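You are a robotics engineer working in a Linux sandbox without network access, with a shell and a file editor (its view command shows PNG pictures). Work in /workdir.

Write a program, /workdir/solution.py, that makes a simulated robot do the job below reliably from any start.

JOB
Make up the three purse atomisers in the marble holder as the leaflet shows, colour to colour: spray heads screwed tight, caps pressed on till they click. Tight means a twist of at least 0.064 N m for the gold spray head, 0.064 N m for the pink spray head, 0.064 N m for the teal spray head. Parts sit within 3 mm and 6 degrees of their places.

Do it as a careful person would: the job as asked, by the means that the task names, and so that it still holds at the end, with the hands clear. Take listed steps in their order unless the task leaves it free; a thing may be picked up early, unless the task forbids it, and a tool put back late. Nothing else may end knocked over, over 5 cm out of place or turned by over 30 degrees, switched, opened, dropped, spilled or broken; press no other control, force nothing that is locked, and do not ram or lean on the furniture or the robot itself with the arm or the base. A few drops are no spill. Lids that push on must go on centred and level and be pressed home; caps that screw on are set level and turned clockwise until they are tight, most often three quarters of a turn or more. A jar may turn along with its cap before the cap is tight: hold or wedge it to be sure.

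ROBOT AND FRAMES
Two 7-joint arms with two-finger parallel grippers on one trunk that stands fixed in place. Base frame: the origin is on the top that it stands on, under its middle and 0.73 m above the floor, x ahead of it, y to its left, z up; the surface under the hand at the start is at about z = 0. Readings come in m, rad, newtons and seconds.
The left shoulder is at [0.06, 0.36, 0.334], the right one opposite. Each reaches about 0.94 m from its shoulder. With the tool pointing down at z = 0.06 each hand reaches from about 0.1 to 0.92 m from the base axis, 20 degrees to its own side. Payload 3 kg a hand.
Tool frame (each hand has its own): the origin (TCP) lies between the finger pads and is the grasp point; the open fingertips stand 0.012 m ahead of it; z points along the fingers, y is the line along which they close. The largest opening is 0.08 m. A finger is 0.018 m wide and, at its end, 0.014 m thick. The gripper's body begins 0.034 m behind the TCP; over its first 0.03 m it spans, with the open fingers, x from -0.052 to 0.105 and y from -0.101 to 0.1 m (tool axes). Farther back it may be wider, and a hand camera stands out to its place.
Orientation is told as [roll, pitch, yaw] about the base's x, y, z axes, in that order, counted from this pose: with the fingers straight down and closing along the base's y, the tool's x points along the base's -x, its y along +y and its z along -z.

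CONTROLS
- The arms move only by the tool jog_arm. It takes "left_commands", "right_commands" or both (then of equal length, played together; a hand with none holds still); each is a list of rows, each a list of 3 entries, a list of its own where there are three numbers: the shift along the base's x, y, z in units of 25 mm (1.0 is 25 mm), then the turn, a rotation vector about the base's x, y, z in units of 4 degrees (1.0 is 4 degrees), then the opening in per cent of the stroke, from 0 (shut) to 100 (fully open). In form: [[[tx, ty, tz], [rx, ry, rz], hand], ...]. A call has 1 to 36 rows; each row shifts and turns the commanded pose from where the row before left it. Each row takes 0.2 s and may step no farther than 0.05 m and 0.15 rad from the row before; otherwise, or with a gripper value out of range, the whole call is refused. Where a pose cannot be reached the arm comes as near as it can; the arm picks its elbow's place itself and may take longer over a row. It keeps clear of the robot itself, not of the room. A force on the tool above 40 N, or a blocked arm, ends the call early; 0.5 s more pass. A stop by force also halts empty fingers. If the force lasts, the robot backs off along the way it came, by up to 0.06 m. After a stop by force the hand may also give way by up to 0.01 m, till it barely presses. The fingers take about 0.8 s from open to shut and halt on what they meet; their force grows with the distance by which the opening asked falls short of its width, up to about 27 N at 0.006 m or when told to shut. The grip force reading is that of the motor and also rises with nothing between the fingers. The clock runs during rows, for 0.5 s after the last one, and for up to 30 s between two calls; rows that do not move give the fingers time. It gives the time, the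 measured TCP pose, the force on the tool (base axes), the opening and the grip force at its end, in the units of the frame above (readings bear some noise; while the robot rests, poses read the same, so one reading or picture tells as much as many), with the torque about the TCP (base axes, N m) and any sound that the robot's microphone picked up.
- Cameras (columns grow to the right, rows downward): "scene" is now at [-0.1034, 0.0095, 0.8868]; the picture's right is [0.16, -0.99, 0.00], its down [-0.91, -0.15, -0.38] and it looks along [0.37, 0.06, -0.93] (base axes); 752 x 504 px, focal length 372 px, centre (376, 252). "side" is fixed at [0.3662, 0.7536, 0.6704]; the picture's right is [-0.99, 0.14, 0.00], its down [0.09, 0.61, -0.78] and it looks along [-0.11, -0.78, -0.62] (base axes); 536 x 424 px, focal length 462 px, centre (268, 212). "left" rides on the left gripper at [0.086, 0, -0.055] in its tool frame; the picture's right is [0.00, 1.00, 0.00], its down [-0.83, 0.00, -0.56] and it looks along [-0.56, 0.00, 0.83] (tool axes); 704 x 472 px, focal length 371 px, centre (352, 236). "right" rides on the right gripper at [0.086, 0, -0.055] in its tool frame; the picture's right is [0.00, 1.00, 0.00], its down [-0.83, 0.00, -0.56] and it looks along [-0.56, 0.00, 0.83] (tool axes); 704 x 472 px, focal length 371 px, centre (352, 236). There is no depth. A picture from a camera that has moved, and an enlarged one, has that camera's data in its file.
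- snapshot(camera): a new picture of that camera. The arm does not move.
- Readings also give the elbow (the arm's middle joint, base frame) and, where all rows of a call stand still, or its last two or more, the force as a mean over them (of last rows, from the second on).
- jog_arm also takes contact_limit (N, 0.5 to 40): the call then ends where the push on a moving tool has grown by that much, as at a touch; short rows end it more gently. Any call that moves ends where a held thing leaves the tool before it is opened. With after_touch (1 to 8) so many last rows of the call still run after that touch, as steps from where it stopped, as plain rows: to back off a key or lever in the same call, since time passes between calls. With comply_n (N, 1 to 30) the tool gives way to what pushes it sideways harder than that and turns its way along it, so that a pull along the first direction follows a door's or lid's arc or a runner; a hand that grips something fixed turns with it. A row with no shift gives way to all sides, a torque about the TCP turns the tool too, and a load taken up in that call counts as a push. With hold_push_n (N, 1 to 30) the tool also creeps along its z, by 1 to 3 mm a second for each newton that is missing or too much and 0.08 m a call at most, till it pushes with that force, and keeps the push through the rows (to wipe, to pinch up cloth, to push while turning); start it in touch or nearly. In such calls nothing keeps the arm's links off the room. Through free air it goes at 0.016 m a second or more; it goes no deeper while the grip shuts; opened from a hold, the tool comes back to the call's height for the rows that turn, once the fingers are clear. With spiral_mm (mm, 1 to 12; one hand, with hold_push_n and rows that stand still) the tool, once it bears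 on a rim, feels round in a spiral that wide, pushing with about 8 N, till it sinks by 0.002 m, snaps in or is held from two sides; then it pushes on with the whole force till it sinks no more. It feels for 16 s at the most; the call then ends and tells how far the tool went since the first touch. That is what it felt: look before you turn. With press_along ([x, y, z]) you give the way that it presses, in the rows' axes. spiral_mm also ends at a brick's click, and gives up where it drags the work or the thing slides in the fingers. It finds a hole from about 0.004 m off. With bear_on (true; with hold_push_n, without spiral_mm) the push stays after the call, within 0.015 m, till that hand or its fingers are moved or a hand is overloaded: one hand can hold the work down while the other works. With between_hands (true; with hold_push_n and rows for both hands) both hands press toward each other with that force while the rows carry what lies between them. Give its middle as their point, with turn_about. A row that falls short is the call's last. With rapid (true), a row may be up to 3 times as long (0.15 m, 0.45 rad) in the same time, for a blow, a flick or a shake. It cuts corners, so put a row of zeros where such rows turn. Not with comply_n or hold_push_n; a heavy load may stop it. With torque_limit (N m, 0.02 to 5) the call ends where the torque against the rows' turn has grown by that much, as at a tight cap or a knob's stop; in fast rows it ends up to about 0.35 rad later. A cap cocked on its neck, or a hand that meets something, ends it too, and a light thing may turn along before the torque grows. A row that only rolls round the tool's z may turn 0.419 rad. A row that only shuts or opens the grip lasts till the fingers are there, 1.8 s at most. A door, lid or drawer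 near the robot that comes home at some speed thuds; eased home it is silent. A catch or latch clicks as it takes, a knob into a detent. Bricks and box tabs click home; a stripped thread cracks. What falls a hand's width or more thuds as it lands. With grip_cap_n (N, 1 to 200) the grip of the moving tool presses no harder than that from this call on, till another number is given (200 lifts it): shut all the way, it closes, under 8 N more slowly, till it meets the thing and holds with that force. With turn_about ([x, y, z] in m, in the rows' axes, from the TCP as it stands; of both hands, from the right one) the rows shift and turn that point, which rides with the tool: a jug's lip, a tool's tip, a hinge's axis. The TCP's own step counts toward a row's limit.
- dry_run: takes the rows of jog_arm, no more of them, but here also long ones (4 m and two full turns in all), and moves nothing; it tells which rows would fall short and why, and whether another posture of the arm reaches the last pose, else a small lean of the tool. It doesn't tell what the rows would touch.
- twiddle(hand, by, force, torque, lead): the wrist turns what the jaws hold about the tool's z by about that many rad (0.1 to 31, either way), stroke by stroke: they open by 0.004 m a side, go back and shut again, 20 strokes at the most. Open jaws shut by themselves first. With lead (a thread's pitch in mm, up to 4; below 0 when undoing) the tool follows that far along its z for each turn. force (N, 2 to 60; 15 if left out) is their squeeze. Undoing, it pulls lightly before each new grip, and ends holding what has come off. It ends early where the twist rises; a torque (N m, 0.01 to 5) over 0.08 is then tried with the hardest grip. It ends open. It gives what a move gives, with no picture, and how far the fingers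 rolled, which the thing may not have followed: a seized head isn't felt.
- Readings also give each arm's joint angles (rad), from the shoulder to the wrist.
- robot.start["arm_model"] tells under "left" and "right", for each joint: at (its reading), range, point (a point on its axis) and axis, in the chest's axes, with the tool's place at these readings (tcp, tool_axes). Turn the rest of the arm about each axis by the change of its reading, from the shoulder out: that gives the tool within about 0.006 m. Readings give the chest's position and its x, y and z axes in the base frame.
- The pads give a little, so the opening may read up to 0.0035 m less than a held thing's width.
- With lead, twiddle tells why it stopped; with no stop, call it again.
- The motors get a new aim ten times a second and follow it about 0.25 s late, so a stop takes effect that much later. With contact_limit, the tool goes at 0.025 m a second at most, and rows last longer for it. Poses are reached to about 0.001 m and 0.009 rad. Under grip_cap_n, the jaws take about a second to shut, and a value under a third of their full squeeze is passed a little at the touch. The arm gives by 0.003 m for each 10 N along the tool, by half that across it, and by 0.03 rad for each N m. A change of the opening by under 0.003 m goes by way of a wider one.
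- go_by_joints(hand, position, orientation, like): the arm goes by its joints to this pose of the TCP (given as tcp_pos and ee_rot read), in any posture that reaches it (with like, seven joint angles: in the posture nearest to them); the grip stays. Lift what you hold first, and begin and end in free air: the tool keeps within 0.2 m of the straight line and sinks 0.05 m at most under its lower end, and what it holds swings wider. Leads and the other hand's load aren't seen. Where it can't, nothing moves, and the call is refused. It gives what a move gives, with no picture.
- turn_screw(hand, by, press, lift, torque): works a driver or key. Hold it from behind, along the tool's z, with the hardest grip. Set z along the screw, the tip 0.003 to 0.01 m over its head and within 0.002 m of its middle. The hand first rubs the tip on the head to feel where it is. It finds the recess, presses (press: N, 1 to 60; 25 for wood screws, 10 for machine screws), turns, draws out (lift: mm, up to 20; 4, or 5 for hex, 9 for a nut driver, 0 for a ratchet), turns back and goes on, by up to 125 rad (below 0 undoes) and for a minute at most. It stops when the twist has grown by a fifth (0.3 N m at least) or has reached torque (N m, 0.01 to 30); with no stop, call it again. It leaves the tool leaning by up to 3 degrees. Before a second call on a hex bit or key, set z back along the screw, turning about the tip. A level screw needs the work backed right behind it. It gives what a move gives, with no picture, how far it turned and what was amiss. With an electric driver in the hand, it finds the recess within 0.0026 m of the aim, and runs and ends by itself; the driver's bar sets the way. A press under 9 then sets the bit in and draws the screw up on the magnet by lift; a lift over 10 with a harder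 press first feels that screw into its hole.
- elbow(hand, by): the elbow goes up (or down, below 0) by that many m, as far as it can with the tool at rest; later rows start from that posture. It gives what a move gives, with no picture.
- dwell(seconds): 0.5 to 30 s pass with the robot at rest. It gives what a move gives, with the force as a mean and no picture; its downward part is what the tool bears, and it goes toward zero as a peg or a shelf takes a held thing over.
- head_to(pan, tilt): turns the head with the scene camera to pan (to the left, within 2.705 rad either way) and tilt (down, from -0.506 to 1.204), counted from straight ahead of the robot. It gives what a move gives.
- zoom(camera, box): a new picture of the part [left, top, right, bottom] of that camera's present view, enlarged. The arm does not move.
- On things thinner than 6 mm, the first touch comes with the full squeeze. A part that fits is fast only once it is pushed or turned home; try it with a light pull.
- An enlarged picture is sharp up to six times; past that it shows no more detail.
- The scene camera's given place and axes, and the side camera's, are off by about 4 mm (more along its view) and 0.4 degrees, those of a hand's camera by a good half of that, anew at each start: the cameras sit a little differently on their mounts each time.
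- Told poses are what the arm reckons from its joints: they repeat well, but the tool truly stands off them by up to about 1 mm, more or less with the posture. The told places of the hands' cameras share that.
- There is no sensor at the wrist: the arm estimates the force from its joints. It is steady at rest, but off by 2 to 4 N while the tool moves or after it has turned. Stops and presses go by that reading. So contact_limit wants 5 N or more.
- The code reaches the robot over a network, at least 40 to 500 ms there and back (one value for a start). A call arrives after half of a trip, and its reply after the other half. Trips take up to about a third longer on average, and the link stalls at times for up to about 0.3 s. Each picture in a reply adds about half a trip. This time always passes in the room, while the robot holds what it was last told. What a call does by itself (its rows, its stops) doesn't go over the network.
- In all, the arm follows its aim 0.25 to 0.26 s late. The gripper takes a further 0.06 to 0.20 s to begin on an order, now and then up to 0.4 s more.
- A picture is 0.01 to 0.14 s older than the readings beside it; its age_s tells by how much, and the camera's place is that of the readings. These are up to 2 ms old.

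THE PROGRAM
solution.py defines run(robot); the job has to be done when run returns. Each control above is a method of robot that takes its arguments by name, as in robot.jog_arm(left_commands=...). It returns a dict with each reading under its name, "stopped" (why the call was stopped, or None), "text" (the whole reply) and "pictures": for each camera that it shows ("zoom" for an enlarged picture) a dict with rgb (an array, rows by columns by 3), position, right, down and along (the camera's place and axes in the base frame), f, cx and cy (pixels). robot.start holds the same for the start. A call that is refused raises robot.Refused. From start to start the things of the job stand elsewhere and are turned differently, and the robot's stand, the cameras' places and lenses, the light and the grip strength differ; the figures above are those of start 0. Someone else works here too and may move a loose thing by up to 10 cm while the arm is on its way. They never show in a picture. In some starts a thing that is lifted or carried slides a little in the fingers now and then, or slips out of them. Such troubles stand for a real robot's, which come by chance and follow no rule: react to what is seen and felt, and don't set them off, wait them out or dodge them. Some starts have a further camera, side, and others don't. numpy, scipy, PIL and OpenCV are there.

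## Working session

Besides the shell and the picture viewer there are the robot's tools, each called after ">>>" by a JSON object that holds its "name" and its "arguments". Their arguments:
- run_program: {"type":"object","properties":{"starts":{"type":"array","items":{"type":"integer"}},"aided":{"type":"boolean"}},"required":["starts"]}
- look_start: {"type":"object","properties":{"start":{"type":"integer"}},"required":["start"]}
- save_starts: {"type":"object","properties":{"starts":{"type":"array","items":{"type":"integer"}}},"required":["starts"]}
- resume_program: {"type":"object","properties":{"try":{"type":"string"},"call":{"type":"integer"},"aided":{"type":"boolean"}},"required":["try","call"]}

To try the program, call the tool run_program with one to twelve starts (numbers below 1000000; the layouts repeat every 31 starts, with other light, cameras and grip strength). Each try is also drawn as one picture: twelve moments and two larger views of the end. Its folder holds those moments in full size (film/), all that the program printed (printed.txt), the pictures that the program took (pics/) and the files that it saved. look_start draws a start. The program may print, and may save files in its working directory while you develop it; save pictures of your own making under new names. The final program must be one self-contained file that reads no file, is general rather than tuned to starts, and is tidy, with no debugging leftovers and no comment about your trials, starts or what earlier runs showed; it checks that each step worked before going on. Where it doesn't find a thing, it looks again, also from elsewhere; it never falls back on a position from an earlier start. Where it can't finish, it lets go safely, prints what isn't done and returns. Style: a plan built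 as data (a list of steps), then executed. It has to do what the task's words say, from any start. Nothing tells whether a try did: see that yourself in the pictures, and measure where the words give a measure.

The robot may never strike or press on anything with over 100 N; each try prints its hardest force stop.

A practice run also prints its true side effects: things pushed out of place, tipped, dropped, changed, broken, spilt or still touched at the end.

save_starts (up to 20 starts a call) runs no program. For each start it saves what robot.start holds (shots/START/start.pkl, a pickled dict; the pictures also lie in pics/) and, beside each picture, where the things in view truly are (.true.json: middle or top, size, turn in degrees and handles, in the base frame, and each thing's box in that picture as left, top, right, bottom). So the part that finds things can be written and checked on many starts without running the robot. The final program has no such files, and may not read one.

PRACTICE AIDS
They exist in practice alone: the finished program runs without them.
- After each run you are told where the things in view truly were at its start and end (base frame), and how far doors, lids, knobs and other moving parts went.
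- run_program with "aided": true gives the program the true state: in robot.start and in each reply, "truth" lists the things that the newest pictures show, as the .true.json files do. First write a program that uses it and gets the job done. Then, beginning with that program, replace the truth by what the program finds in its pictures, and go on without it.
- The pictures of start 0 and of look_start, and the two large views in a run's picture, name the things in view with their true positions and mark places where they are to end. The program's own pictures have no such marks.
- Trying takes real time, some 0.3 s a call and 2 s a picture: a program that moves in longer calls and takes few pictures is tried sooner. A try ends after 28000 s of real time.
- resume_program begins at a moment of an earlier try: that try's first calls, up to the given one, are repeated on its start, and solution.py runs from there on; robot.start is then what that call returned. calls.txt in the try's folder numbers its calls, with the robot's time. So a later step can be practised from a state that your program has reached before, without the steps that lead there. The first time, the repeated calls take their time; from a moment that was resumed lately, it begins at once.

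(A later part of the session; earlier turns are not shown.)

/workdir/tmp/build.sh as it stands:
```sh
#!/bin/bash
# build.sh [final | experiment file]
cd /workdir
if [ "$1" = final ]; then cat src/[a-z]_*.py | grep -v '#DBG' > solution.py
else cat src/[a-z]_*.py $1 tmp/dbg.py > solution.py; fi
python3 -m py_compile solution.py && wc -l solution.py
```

>>> {"name": "run_program", "arguments": {"starts": [1497,445,412,1116,1001,1709,1742,1774,1806,1839], "aided": true}}

```text
start 1497: the program ran to its end; ended at 1027 s after 431 calls; force stops 0; side effects: none; picture: runs/036_start1497/film.png
truly, at the start (base frame, m): marble holder middle [0.364, -0.013, 0.015], turned -94.0 degrees; gold atomiser case middle [0.132, 0.001, 0.035], turned -52.0 degrees; perfume refill middle [0.243, 0.262, 0.046], turned -84.0 degrees; pink atomiser case middle [0.183, -0.107, 0.035], turned 79.0 degrees; perfume refill middle [0.248, 0.206, 0.046], turned -84.0 degrees; teal atomiser case middle [0.148, 0.234, 0.035], turned 179.0 degrees; perfume refill middle [0.253, 0.15, 0.046], turned -84.0 degrees; gold spray head middle [0.305, -0.414, 0.022], turned -59.0 degrees; gold atomiser cap middle [0.368, -0.349, 0.019], turned 20.0 degrees; pink spray head middle [0.247, 0.035, 0.022], turned 47.0 degrees; pink atomiser cap middle [0.274, -0.106, 0.019], turned -41.0 degrees; teal spray head middle [0.226, -0.384, 0.022], turned 52.0 degrees; teal atomiser cap middle [0.515, -0.225, 0.015], turned -149.0 degrees; purse spray leaflet middle [0.56, 0.035, 0.133], turned -88.0 degrees; refill board middle [0.288, 0.21, 0.008], turned -84.0 degrees
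truly, at the end (base frame, m): marble holder middle [0.364, -0.013, 0.015], turned -94.0 degrees; gold atomiser case middle [0.376, 0.048, 0.043], turned 177.0 degrees; perfume refill middle [0.368, -0.075, 0.054], turned -118.0 degrees; pink atomiser case middle [0.372, -0.014, 0.043], turned 87.0 degrees; perfume refill middle [0.373, -0.013, 0.054], turned -68.0 degrees; teal atomiser case middle [0.368, -0.076, 0.043], turned 178.0 degrees; perfume refill middle [0.376, 0.047, 0.054], turned -58.0 degrees; gold spray head middle [0.376, 0.048, 0.09], turned 115.0 degrees; gold atomiser cap middle [0.376, 0.048, 0.099], turned -59.0 degrees; pink spray head middle [0.372, -0.014, 0.09], turned -152.0 degrees; pink atomiser cap middle [0.372, -0.014, 0.099], turned -122.0 degrees; teal spray head middle [0.368, -0.076, 0.09], turned 170.0 degrees; teal atomiser cap middle [0.368, -0.076, 0.099], turned 32.0 degrees
! moving teal cap 90 to 90 lean 69
! strayed left 0.16802441588298814 [ 0.39 -1.15 -0.5   2.29  0.35  1.12 -1.15] [-0.17 -0.92 -0.32  2.24  0.81  1.39 -1.5 ]
! look at [ 0.23 -0.04  0.01] True
All three atomisers are made up.
real 1199 cpu 47

start 445: the program ran to its end; ended at 1130 s after 461 calls; force stops 0; side effects: none; picture: runs/036_start445/film.png
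truly, at the start (base frame, m): marble holder middle [0.162, 0.051, 0.015], turned -109.0 degrees; gold atomiser case middle [0.398, 0.395, 0.035], turned 56.0 degrees; perfume refill middle [0.295, 0.324, 0.046], turned -88.0 degrees; pink atomiser case middle [0.424, 0.072, 0.035], turned -147.0 degrees; perfume refill middle [0.297, 0.268, 0.046], turned -88.0 degrees; teal atomiser case middle [0.284, 0.421, 0.035], turned 176.0 degrees; perfume refill middle [0.299, 0.212, 0.046], turned -88.0 degrees; gold spray head middle [0.372, -0.039, 0.022], turned 162.0 degrees; gold atomiser cap middle [0.358, 0.037, 0.019], turned 88.0 degrees; pink spray head middle [0.178, -0.25, 0.022], turned -99.0 degrees; pink atomiser cap middle [0.183, -0.168, 0.019], turned 11.0 degrees; teal spray head middle [0.382, -0.306, 0.022], turned 93.0 degrees; teal atomiser cap middle [0.444, -0.207, 0.015], turned -83.0 degrees; purse spray leaflet middle [0.596, 0.005, 0.133], turned -97.0 degrees; refill board middle [0.337, 0.27, 0.008], turned -88.0 degrees; cap board middle [0.318, -0.178, 0.006], turned -86.0 degrees
truly, at the end (base frame, m): marble holder middle [0.162, 0.051, 0.015], turned -109.0 degrees; gold atomiser case middle [0.189, 0.108, 0.043], turned -18.0 degrees; perfume refill middle [0.149, -0.01, 0.054], turned -16.0 degrees; pink atomiser case middle [0.17, 0.049, 0.043], turned -107.0 degrees; perfume refill middle [0.169, 0.049, 0.054], turned -135.0 degrees; teal atomiser case middle [0.15, -0.01, 0.043], turned -109.0 degrees; perfume refill middle [0.19, 0.107, 0.054], turned -91.0 degrees; gold spray head middle [0.189, 0.108, 0.09], turned -23.0 degrees; gold atomiser cap middle [0.189, 0.108, 0.099], turned 104.0 degrees; pink spray head middle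 [0.17, 0.049, 0.09], turned -16.0 degrees; pink atomiser cap middle [0.17, 0.049, 0.099], turned 41.0 degrees; teal spray head middle [0.15, -0.01, 0.09], turned 162.0 degrees; teal atomiser cap middle [0.15, -0.01, 0.099], turned -3.0 degrees
! barred left [ 189.65  107.33   57.7     0.23    0.13 -108.8 ] [ 1.98 -0.92 -1.17  2.99 -1.07  0.99 -0.09]
! barred left [189.5  107.64  57.7   -0.25  -0.03 161.19] [ 1.98 -0.93 -1.17  2.99 -1.08  1.   -1.65]
! barred left [189.81 107.79  57.7   -0.06   0.08  71.19] [ 1.98 -0.92 -1.17  2.99 -1.07  0.99 -3.23]
! 47 fit the case of the gold atomiser the case cannot be fitted as it is held
! 53 fit the case of the gold atomiser the case cannot be fitted as it is held
! look at [ 0.28 -0.02  0.03] True
! moving teal cap 90 to 90 lean -90
! look at [0.42 0.06 0.01] True
All three atomisers are made up.
real 1437 cpu 67

start 412: the program ran to its end; ended at 1060 s after 429 calls; force stops 0; side effects: none; picture: runs/036_start412/film.png
truly, at the start (base frame, m): marble holder middle [0.364, -0.013, 0.015], turned -94.0 degrees; gold atomiser case middle [0.132, 0.001, 0.035], turned -52.0 degrees; perfume refill middle [0.243, 0.262, 0.046], turned -84.0 degrees; pink atomiser case middle [0.183, -0.107, 0.035], turned 79.0 degrees; perfume refill middle [0.248, 0.206, 0.046], turned -84.0 degrees; teal atomiser case middle [0.148, 0.234, 0.035], turned 179.0 degrees; perfume refill middle [0.253, 0.15, 0.046], turned -84.0 degrees; gold spray head middle [0.305, -0.414, 0.022], turned -59.0 degrees; gold atomiser cap middle [0.368, -0.349, 0.019], turned 20.0 degrees; pink spray head middle [0.247, 0.035, 0.022], turned 47.0 degrees; pink atomiser cap middle [0.274, -0.106, 0.019], turned -41.0 degrees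; teal spray head middle [0.226, -0.384, 0.022], turned 52.0 degrees; teal atomiser cap middle [0.515, -0.225, 0.015], turned -149.0 degrees; purse spray leaflet middle [0.56, 0.035, 0.133], turned -88.0 degrees; refill board middle [0.288, 0.21, 0.008], turned -84.0 degrees
truly, at the end (base frame, m): marble holder middle [0.364, -0.013, 0.015], turned -94.0 degrees; gold atomiser case middle [0.376, 0.048, 0.043], turned -93.0 degrees; perfume refill middle [0.368, -0.076, 0.054], turned -118.0 degrees; pink atomiser case middle [0.372, -0.014, 0.043], turned 86.0 degrees; perfume refill middle [0.372, -0.014, 0.054], turned -103.0 degrees; teal atomiser case middle [0.368, -0.076, 0.043], turned 177.0 degrees; perfume refill middle [0.376, 0.048, 0.054], turned -102.0 degrees; gold spray head middle [0.376, 0.048, 0.09], turned 161.0 degrees; gold atomiser cap middle [0.376, 0.048, 0.099], turned -78.0 degrees; pink spray head middle [0.372, -0.014, 0.09], turned -155.0 degrees; pink atomiser cap middle [0.372, -0.014, 0.099], turned -30.0 degrees; teal spray head middle [0.368, -0.076, 0.09], turned 166.0 degrees; teal atomiser cap middle [0.368, -0.076, 0.099], turned 112.0 degrees
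! 193 fit the head of the gold atomiser the fingers did not close on the head
! moving teal cap 90 to 90 lean -69
All three atomisers are made up.
real 1209 cpu 49

start 1116: the program ran to its end; ended at 1170 s after 459 calls; force stops 0; side effects: none; picture: runs/036_start1116/film.png
truly, at the start (base frame, m): marble holder middle [0.329, 0.052, 0.015], turned 131.0 degrees; gold atomiser case middle [0.154, 0.074, 0.035], turned 47.0 degrees; perfume refill middle [0.187, 0.313, 0.046], turned -90.0 degrees; pink atomiser case middle [0.274, 0.378, 0.035], turned -118.0 degrees; perfume refill middle [0.187, 0.257, 0.046], turned -90.0 degrees; teal atomiser case middle [0.397, 0.245, 0.035], turned 116.0 degrees; perfume refill middle [0.188, 0.201, 0.046], turned -90.0 degrees; gold spray head middle [0.46, -0.198, 0.012], turned 84.0 degrees; gold atomiser cap middle [0.093, -0.084, 0.019], turned 28.0 degrees; pink spray head middle [0.291, -0.337, 0.022], turned -28.0 degrees; pink atomiser cap middle [0.063, -0.201, 0.019], turned -130.0 degrees; teal spray head middle [0.126, -0.176, 0.022], turned 178.0 degrees; teal atomiser cap middle [0.411, -0.176, 0.019], turned -177.0 degrees; purse spray leaflet middle [0.556, 0.03, 0.133], turned -88.0 degrees; cap board middle [0.26, -0.185, 0.006], turned -90.0 degrees; refill board middle [0.227, 0.257, 0.008], turned -90.0 degrees
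truly, at the end (base frame, m): marble holder middle [0.329, 0.052, 0.015], turned 131.0 degrees; gold atomiser case middle [0.364, -0.001, 0.043], turned 131.0 degrees; perfume refill middle [0.283, 0.094, 0.054], turned -18.0 degrees; pink atomiser case middle [0.323, 0.046, 0.043], turned -139.0 degrees; perfume refill middle [0.324, 0.047, 0.054], turned -105.0 degrees; teal atomiser case middle [0.283, 0.094, 0.043], turned -139.0 degrees; perfume refill middle [0.365, 0.0, 0.054], turned 147.0 degrees; gold spray head middle [0.364, -0.001, 0.09], turned -123.0 degrees; gold atomiser cap middle [0.364, -0.001, 0.099], turned 33.0 degrees; pink spray head middle [0.323, 0.046, 0.09], turned 150.0 degrees; pink atomiser cap middle [0.323, 0.046, 0.099], turned 133.0 degrees; teal spray head middle [0.283, 0.094, 0.09], turned -66.0 degrees; teal atomiser cap middle [0.283, 0.094, 0.099], turned 154.0 degrees
! 48 fit the case of the gold atomiser the part has slipped out of the fingers
! moving gold case 90 to 0 lean 70
! moving gold head 101 to 101 lean 90
! refused right [ 0.39 -1.24  0.03  2.4   0.12  1.75  0.65] [ 0.76 -0.21  0.01  1.9  -0.01  1.25  0.67] it found no way there; nothing moved
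! strayed right 0.0698666446892119 [ 0.39 -1.24  0.03  2.4   0.12  1.75  0.65] [ 0.61 -1.24 -0.03  2.4   0.01  1.74  0.81]
! strayed right 0.19030364906281214 [ 1.1  -1.16 -0.75  2.34 -1.06  0.11 -0.36] [ 0.57 -0.64 -0.68  1.99 -1.93 -0.57  0.89]
All three atomisers are made up.
real 1430 cpu 65

start 1001: the program ran to its end; ended at 969 s after 430 calls; force stops 0; side effects: none; picture: runs/036_start1001/film.png
truly, at the start (base frame, m): marble holder middle [0.364, -0.013, 0.015], turned -94.0 degrees; gold atomiser case middle [0.132, 0.001, 0.035], turned -52.0 degrees; perfume refill middle [0.243, 0.262, 0.046], turned -84.0 degrees; pink atomiser case middle [0.183, -0.107, 0.035], turned 79.0 degrees; perfume refill middle [0.248, 0.206, 0.046], turned -84.0 degrees; teal atomiser case middle [0.148, 0.234, 0.035], turned 179.0 degrees; perfume refill middle [0.253, 0.15, 0.046], turned -84.0 degrees; gold spray head middle [0.305, -0.414, 0.022], turned -59.0 degrees; gold atomiser cap middle [0.368, -0.349, 0.019], turned 20.0 degrees; pink spray head middle [0.247, 0.035, 0.022], turned 47.0 degrees; pink atomiser cap middle [0.274, -0.106, 0.019], turned -41.0 degrees; teal spray head middle [0.226, -0.384, 0.022], turned 52.0 degrees; teal atomiser cap middle [0.515, -0.225, 0.015], turned -149.0 degrees; purse spray leaflet middle [0.56, 0.035, 0.133], turned -88.0 degrees; refill board middle [0.288, 0.21, 0.008], turned -84.0 degrees; cap board middle [0.259, -0.235, 0.006], turned -90.0 degrees
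truly, at the end (base frame, m): marble holder middle [0.364, -0.013, 0.015], turned -94.0 degrees; gold atomiser case middle [0.376, 0.048, 0.043], turned -93.0 degrees; perfume refill middle [0.369, -0.076, 0.054], turned -151.0 degrees; pink atomiser case middle [0.372, -0.014, 0.043], turned 87.0 degrees; perfume refill middle [0.373, -0.013, 0.054], turned -71.0 degrees; teal atomiser case middle [0.368, -0.076, 0.043], turned 176.0 degrees; perfume refill middle [0.376, 0.048, 0.054], turned -118.0 degrees; gold spray head middle [0.376, 0.048, 0.09], turned 115.0 degrees; gold atomiser cap middle [0.376, 0.048, 0.099], turned -70.0 degrees; pink spray head middle [0.372, -0.014, 0.09], turned 145.0 degrees; pink atomiser cap middle [0.372, -0.014, 0.099], turned -118.0 degrees; teal spray head middle [0.368, -0.076, 0.09], turned 168.0 degrees; teal atomiser cap middle [0.368, -0.076, 0.099], turned 169.0 degrees
! moving teal cap 90 to 90 lean -69
All three atomisers are made up.
real 1142 cpu 48

start 1709: the program ran to its end; ended at 980 s after 375 calls; force stops 0; side effects: none; picture: runs/036_start1709/film.png
truly, at the start (base frame, m): marble holder middle [0.295, -0.054, 0.015], turned 23.0 degrees; gold atomiser case middle [0.209, 0.105, 0.035], turned -10.0 degrees; perfume refill middle [0.274, 0.285, 0.046], turned -93.0 degrees; pink atomiser case middle [0.295, 0.354, 0.035], turned -24.0 degrees; perfume refill middle [0.271, 0.23, 0.046], turned -93.0 degrees; teal atomiser case middle [0.184, 0.273, 0.035], turned -6.0 degrees; perfume refill middle [0.268, 0.174, 0.046], turned -93.0 degrees; gold spray head middle [0.197, -0.201, 0.022], turned -31.0 degrees; gold atomiser cap middle [0.46, -0.102, 0.019], turned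 -11.0 degrees; pink spray head middle [0.419, 0.1, 0.022], turned -136.0 degrees; pink atomiser cap middle [0.451, -0.317, 0.019], turned 13.0 degrees; teal spray head middle [0.265, -0.412, 0.022], turned -70.0 degrees; teal atomiser cap middle [0.314, -0.36, 0.019], turned -169.0 degrees; purse spray leaflet middle [0.595, -0.083, 0.133], turned -90.0 degrees; refill board middle [0.311, 0.227, 0.008], turned -93.0 degrees
truly, at the end (base frame, m): marble holder middle [0.295, -0.054, 0.015], turned 23.0 degrees; gold atomiser case middle [0.234, -0.071, 0.043], turned -67.0 degrees; perfume refill middle [0.349, -0.022, 0.054], turned -10.0 degrees; pink atomiser case middle [0.292, -0.047, 0.043], turned 114.0 degrees; perfume refill middle [0.292, -0.047, 0.054], turned 172.0 degrees; teal atomiser case middle [0.349, -0.023, 0.043], turned 23.0 degrees; perfume refill middle [0.234, -0.07, 0.054], turned -159.0 degrees; gold spray head middle [0.234, -0.071, 0.09], turned -38.0 degrees; gold atomiser cap middle [0.234, -0.071, 0.099], turned -4.0 degrees; pink spray head middle [0.292, -0.047, 0.09], turned 28.0 degrees; pink atomiser cap middle [0.292, -0.047, 0.099], turned 50.0 degrees; teal spray head middle [0.349, -0.023, 0.09], turned 74.0 degrees; teal atomiser cap middle [0.349, -0.023, 0.099], turned 106.0 degrees
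All three atomisers are made up.
real 1033 cpu 32

start 1742: the program ran to its end; ended at 888 s after 378 calls; force stops 0; side effects: none; picture: runs/036_start1742/film.png
truly, at the start (base frame, m): marble holder middle [0.343, -0.005, 0.015], turned -96.0 degrees; gold atomiser case middle [0.428, 0.311, 0.035], turned -151.0 degrees; perfume refill middle [0.244, 0.257, 0.046], turned -87.0 degrees; pink atomiser case middle [0.429, -0.043, 0.035], turned 100.0 degrees; perfume refill middle [0.247, 0.202, 0.046], turned -87.0 degrees; teal atomiser case middle [0.45, 0.181, 0.035], turned -23.0 degrees; perfume refill middle [0.25, 0.146, 0.046], turned -87.0 degrees; gold spray head middle [0.142, -0.246, 0.022], turned 101.0 degrees; gold atomiser cap middle [0.188, -0.048, 0.019], turned -117.0 degrees; pink spray head middle [0.238, 0.078, 0.022], turned -4.0 degrees; pink atomiser cap middle [0.458, -0.263, 0.019], turned 16.0 degrees; teal spray head middle [0.182, -0.151, 0.022], turned 77.0 degrees; teal atomiser cap middle [0.388, -0.397, 0.019], turned -84.0 degrees; purse spray leaflet middle [0.605, -0.064, 0.133], turned -90.0 degrees; cap board middle [0.31, -0.235, 0.006], turned -90.0 degrees; refill board middle [0.287, 0.204, 0.008], turned -87.0 degrees
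truly, at the end (base frame, m): marble holder middle [0.343, -0.005, 0.015], turned -96.0 degrees; gold atomiser case middle [0.357, 0.055, 0.043], turned -95.0 degrees; perfume refill middle [0.346, -0.068, 0.054], turned -165.0 degrees; pink atomiser case middle [0.351, -0.006, 0.043], turned 174.0 degrees; perfume refill middle [0.351, -0.007, 0.054], turned -107.0 degrees; teal atomiser case middle [0.345, -0.068, 0.043], turned -95.0 degrees; perfume refill middle [0.357, 0.056, 0.054], turned -135.0 degrees; gold spray head middle [0.357, 0.055, 0.09], turned 142.0 degrees; gold atomiser cap middle [0.357, 0.055, 0.099], turned -169.0 degrees; pink spray head middle [0.351, -0.006, 0.09], turned -171.0 degrees; pink atomiser cap middle [0.351, -0.006, 0.099], turned 68.0 degrees; teal spray head middle [0.345, -0.068, 0.09], turned -20.0 degrees; teal atomiser cap middle [0.345, -0.068, 0.099], turned 56.0 degrees
! stuck case pink 19.9
All three atomisers are made up.
real 1078 cpu 31

start 1774: the program ran to its end; ended at 989 s after 382 calls; force stops 0; side effects: none; picture: runs/036_start1774/film.png
truly, at the start (base frame, m): marble holder middle [0.335, -0.014, 0.015], turned -75.0 degrees; gold atomiser case middle [0.39, 0.278, 0.035], turned 104.0 degrees; perfume refill middle [0.207, 0.272, 0.046], turned -96.0 degrees; pink atomiser case middle [0.213, 0.073, 0.035], turned 81.0 degrees; perfume refill middle [0.202, 0.216, 0.046], turned -96.0 degrees; teal atomiser case middle [0.151, 0.075, 0.035], turned -17.0 degrees; perfume refill middle [0.196, 0.16, 0.046], turned -96.0 degrees; gold spray head middle [0.269, -0.361, 0.022], turned 78.0 degrees; gold atomiser cap middle [0.366, -0.155, 0.019], turned 3.0 degrees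; pink spray head middle [0.103, -0.107, 0.022], turned 47.0 degrees; pink atomiser cap middle [0.161, -0.064, 0.019], turned 34.0 degrees; teal spray head middle [0.408, -0.345, 0.022], turned -3.0 degrees; teal atomiser cap middle [0.378, -0.404, 0.019], turned 52.0 degrees; purse spray leaflet middle [0.527, -0.09, 0.133], turned -89.0 degrees; cap board middle [0.26, -0.235, 0.006], turned -90.0 degrees; refill board middle [0.241, 0.212, 0.008], turned -96.0 degrees
truly, at the end (base frame, m): marble holder middle [0.335, -0.014, 0.015], turned -75.0 degrees; gold atomiser case middle [0.327, 0.048, 0.043], turned 15.0 degrees; perfume refill middle [0.358, -0.073, 0.054], turned -138.0 degrees; pink atomiser case middle [0.343, -0.012, 0.043], turned 15.0 degrees; perfume refill middle [0.343, -0.011, 0.054], turned -127.0 degrees; teal atomiser case middle [0.358, -0.072, 0.043], turned 16.0 degrees; perfume refill middle [0.326, 0.048, 0.054], turned -85.0 degrees; gold spray head middle [0.327, 0.048, 0.09], turned -26.0 degrees; gold atomiser cap middle [0.327, 0.048, 0.099], turned 33.0 degrees; pink spray head middle [0.343, -0.012, 0.09], turned -150.0 degrees; pink atomiser cap middle [0.343, -0.012, 0.099], turned 17.0 degrees; teal spray head middle [0.358, -0.072, 0.09], turned 58.0 degrees; teal atomiser cap middle [0.358, -0.072, 0.099], turned 25.0 degrees
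All three atomisers are made up.
real 1102 cpu 31

start 1806: the program ran to its end; ended at 915 s after 375 calls; force stops 0; side effects: none; picture: runs/036_start1806/film.png
truly, at the start (base frame, m): marble holder middle [0.33, 0.024, 0.015], turned 11.0 degrees; gold atomiser case middle [0.204, 0.217, 0.035], turned 108.0 degrees; perfume refill middle [0.344, 0.247, 0.046], turned -93.0 degrees; pink atomiser case middle [0.262, 0.335, 0.035], turned 148.0 degrees; perfume refill middle [0.341, 0.191, 0.046], turned -93.0 degrees; teal atomiser case middle [0.377, 0.343, 0.035], turned 67.0 degrees; perfume refill middle [0.338, 0.136, 0.046], turned -93.0 degrees; gold spray head middle [0.328, -0.093, 0.022], turned -58.0 degrees; gold atomiser cap middle [0.202, -0.311, 0.019], turned 2.0 degrees; pink spray head middle [0.443, -0.298, 0.022], turned 141.0 degrees; pink atomiser cap middle [0.447, -0.116, 0.019], turned 69.0 degrees; teal spray head middle [0.19, -0.134, 0.022], turned 173.0 degrees; teal atomiser cap middle [0.346, -0.374, 0.019], turned 90.0 degrees; refill board middle [0.381, 0.19, 0.008], turned -93.0 degrees; purse spray leaflet middle [0.597, -0.121, 0.133], turned -89.0 degrees; cap board middle [0.31, -0.235, 0.006], turned -90.0 degrees
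truly, at the end (base frame, m): marble holder middle [0.33, 0.024, 0.015], turned 11.0 degrees; gold atomiser case middle [0.268, 0.02, 0.043], turned 11.0 degrees; perfume refill middle [0.391, 0.044, 0.054], turned 132.0 degrees; pink atomiser case middle [0.329, 0.032, 0.043], turned -168.0 degrees; perfume refill middle [0.329, 0.033, 0.054], turned -139.0 degrees; teal atomiser case middle [0.39, 0.044, 0.043], turned 12.0 degrees; perfume refill middle [0.268, 0.02, 0.054], turned 35.0 degrees; gold spray head middle [0.268, 0.02, 0.09], turned -167.0 degrees; gold atomiser cap middle [0.268, 0.02, 0.099], turned -32.0 degrees; pink spray head middle [0.329, 0.032, 0.09], turned -152.0 degrees; pink atomiser cap middle [0.329, 0.032, 0.099], turned -70.0 degrees; teal spray head middle [0.39, 0.044, 0.09], turned -168.0 degrees; teal atomiser cap middle [0.39, 0.044, 0.099], turned -80.0 degrees
All three atomisers are made up.
real 1042 cpu 37

start 1839: the program ran to its end; ended at 902 s after 376 calls; force stops 0; side effects: none; picture: runs/036_start1839/film.png
truly, at the start (base frame, m): marble holder middle [0.268, 0.021, 0.015], turned -176.0 degrees; gold atomiser case middle [0.172, 0.234, 0.035], turned -108.0 degrees; perfume refill middle [0.265, 0.265, 0.046], turned -90.0 degrees; pink atomiser case middle [0.311, 0.319, 0.035], turned -88.0 degrees; perfume refill middle [0.264, 0.209, 0.046], turned -90.0 degrees; teal atomiser case middle [0.433, 0.225, 0.035], turned -14.0 degrees; perfume refill middle [0.264, 0.153, 0.046], turned -90.0 degrees; gold spray head middle [0.499, -0.286, 0.022], turned 61.0 degrees; gold atomiser cap middle [0.446, 0.13, 0.019], turned 80.0 degrees; pink spray head middle [0.451, -0.209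, 0.022], turned -6.0 degrees; pink atomiser cap middle [0.4, -0.09, 0.019], turned 145.0 degrees; teal spray head middle [0.254, -0.358, 0.022], turned -27.0 degrees; teal atomiser cap middle [0.192, -0.242, 0.019], turned -36.0 degrees; purse spray leaflet middle [0.608, 0.051, 0.133], turned -89.0 degrees; cap board middle [0.31, -0.235, 0.006], turned -90.0 degrees; refill board middle [0.304, 0.209, 0.008], turned -90.0 degrees
truly, at the end (base frame, m): marble holder middle [0.268, 0.021, 0.015], turned -176.0 degrees; gold atomiser case middle [0.331, 0.018, 0.043], turned -85.0 degrees; perfume refill middle [0.207, 0.007, 0.054], turned -40.0 degrees; pink atomiser case middle [0.269, 0.013, 0.043], turned 4.0 degrees; perfume refill middle [0.269, 0.014, 0.054], turned 2.0 degrees; teal atomiser case middle [0.207, 0.008, 0.043], turned -176.0 degrees; perfume refill middle [0.332, 0.017, 0.054], turned -142.0 degrees; gold spray head middle [0.331, 0.018, 0.09], turned -4.0 degrees; gold atomiser cap middle [0.331, 0.018, 0.099], turned 75.0 degrees; pink spray head middle [0.269, 0.013, 0.09], turned -151.0 degrees; pink atomiser cap middle [0.269, 0.013, 0.099], turned -43.0 degrees; teal spray head middle [0.207, 0.008, 0.09], turned 82.0 degrees; teal atomiser cap middle [0.207, 0.008, 0.099], turned -63.0 degrees
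All three atomisers are made up.
real 1046 cpu 34
```

```bash
cd /workdir; for n in 9 17; do grep -E '^(!|real|Not done|All )' /tmp/fk/$n/log.txt | tail -3 | cut -c1-140; done; tmp/build.sh final; awk 'length>120' solution.py; grep -n "DBG\|sys\.\|compare(\|show(\|six(\|truth\|open(" solution.py | head; cp solution.py tmp/final_v3.py; python3 -c "
print([s%31 for s in (2003,2028,2060,2093,2126,2164,2197,2230,2262,2283,2303,2347)])"
```

```text
! look at [ 0.21 -0.    0.02] True
All three atomisers are made up.
real 140 cpu 139
! look at [0.5  0.3  0.01] True
! moving gold case 90 to 0 lean 70
! look at [0.46 0.22 0.04] True
1810 solution.py
[19, 13, 14, 16, 18, 25, 27, 29, 30, 20, 9, 22]
```

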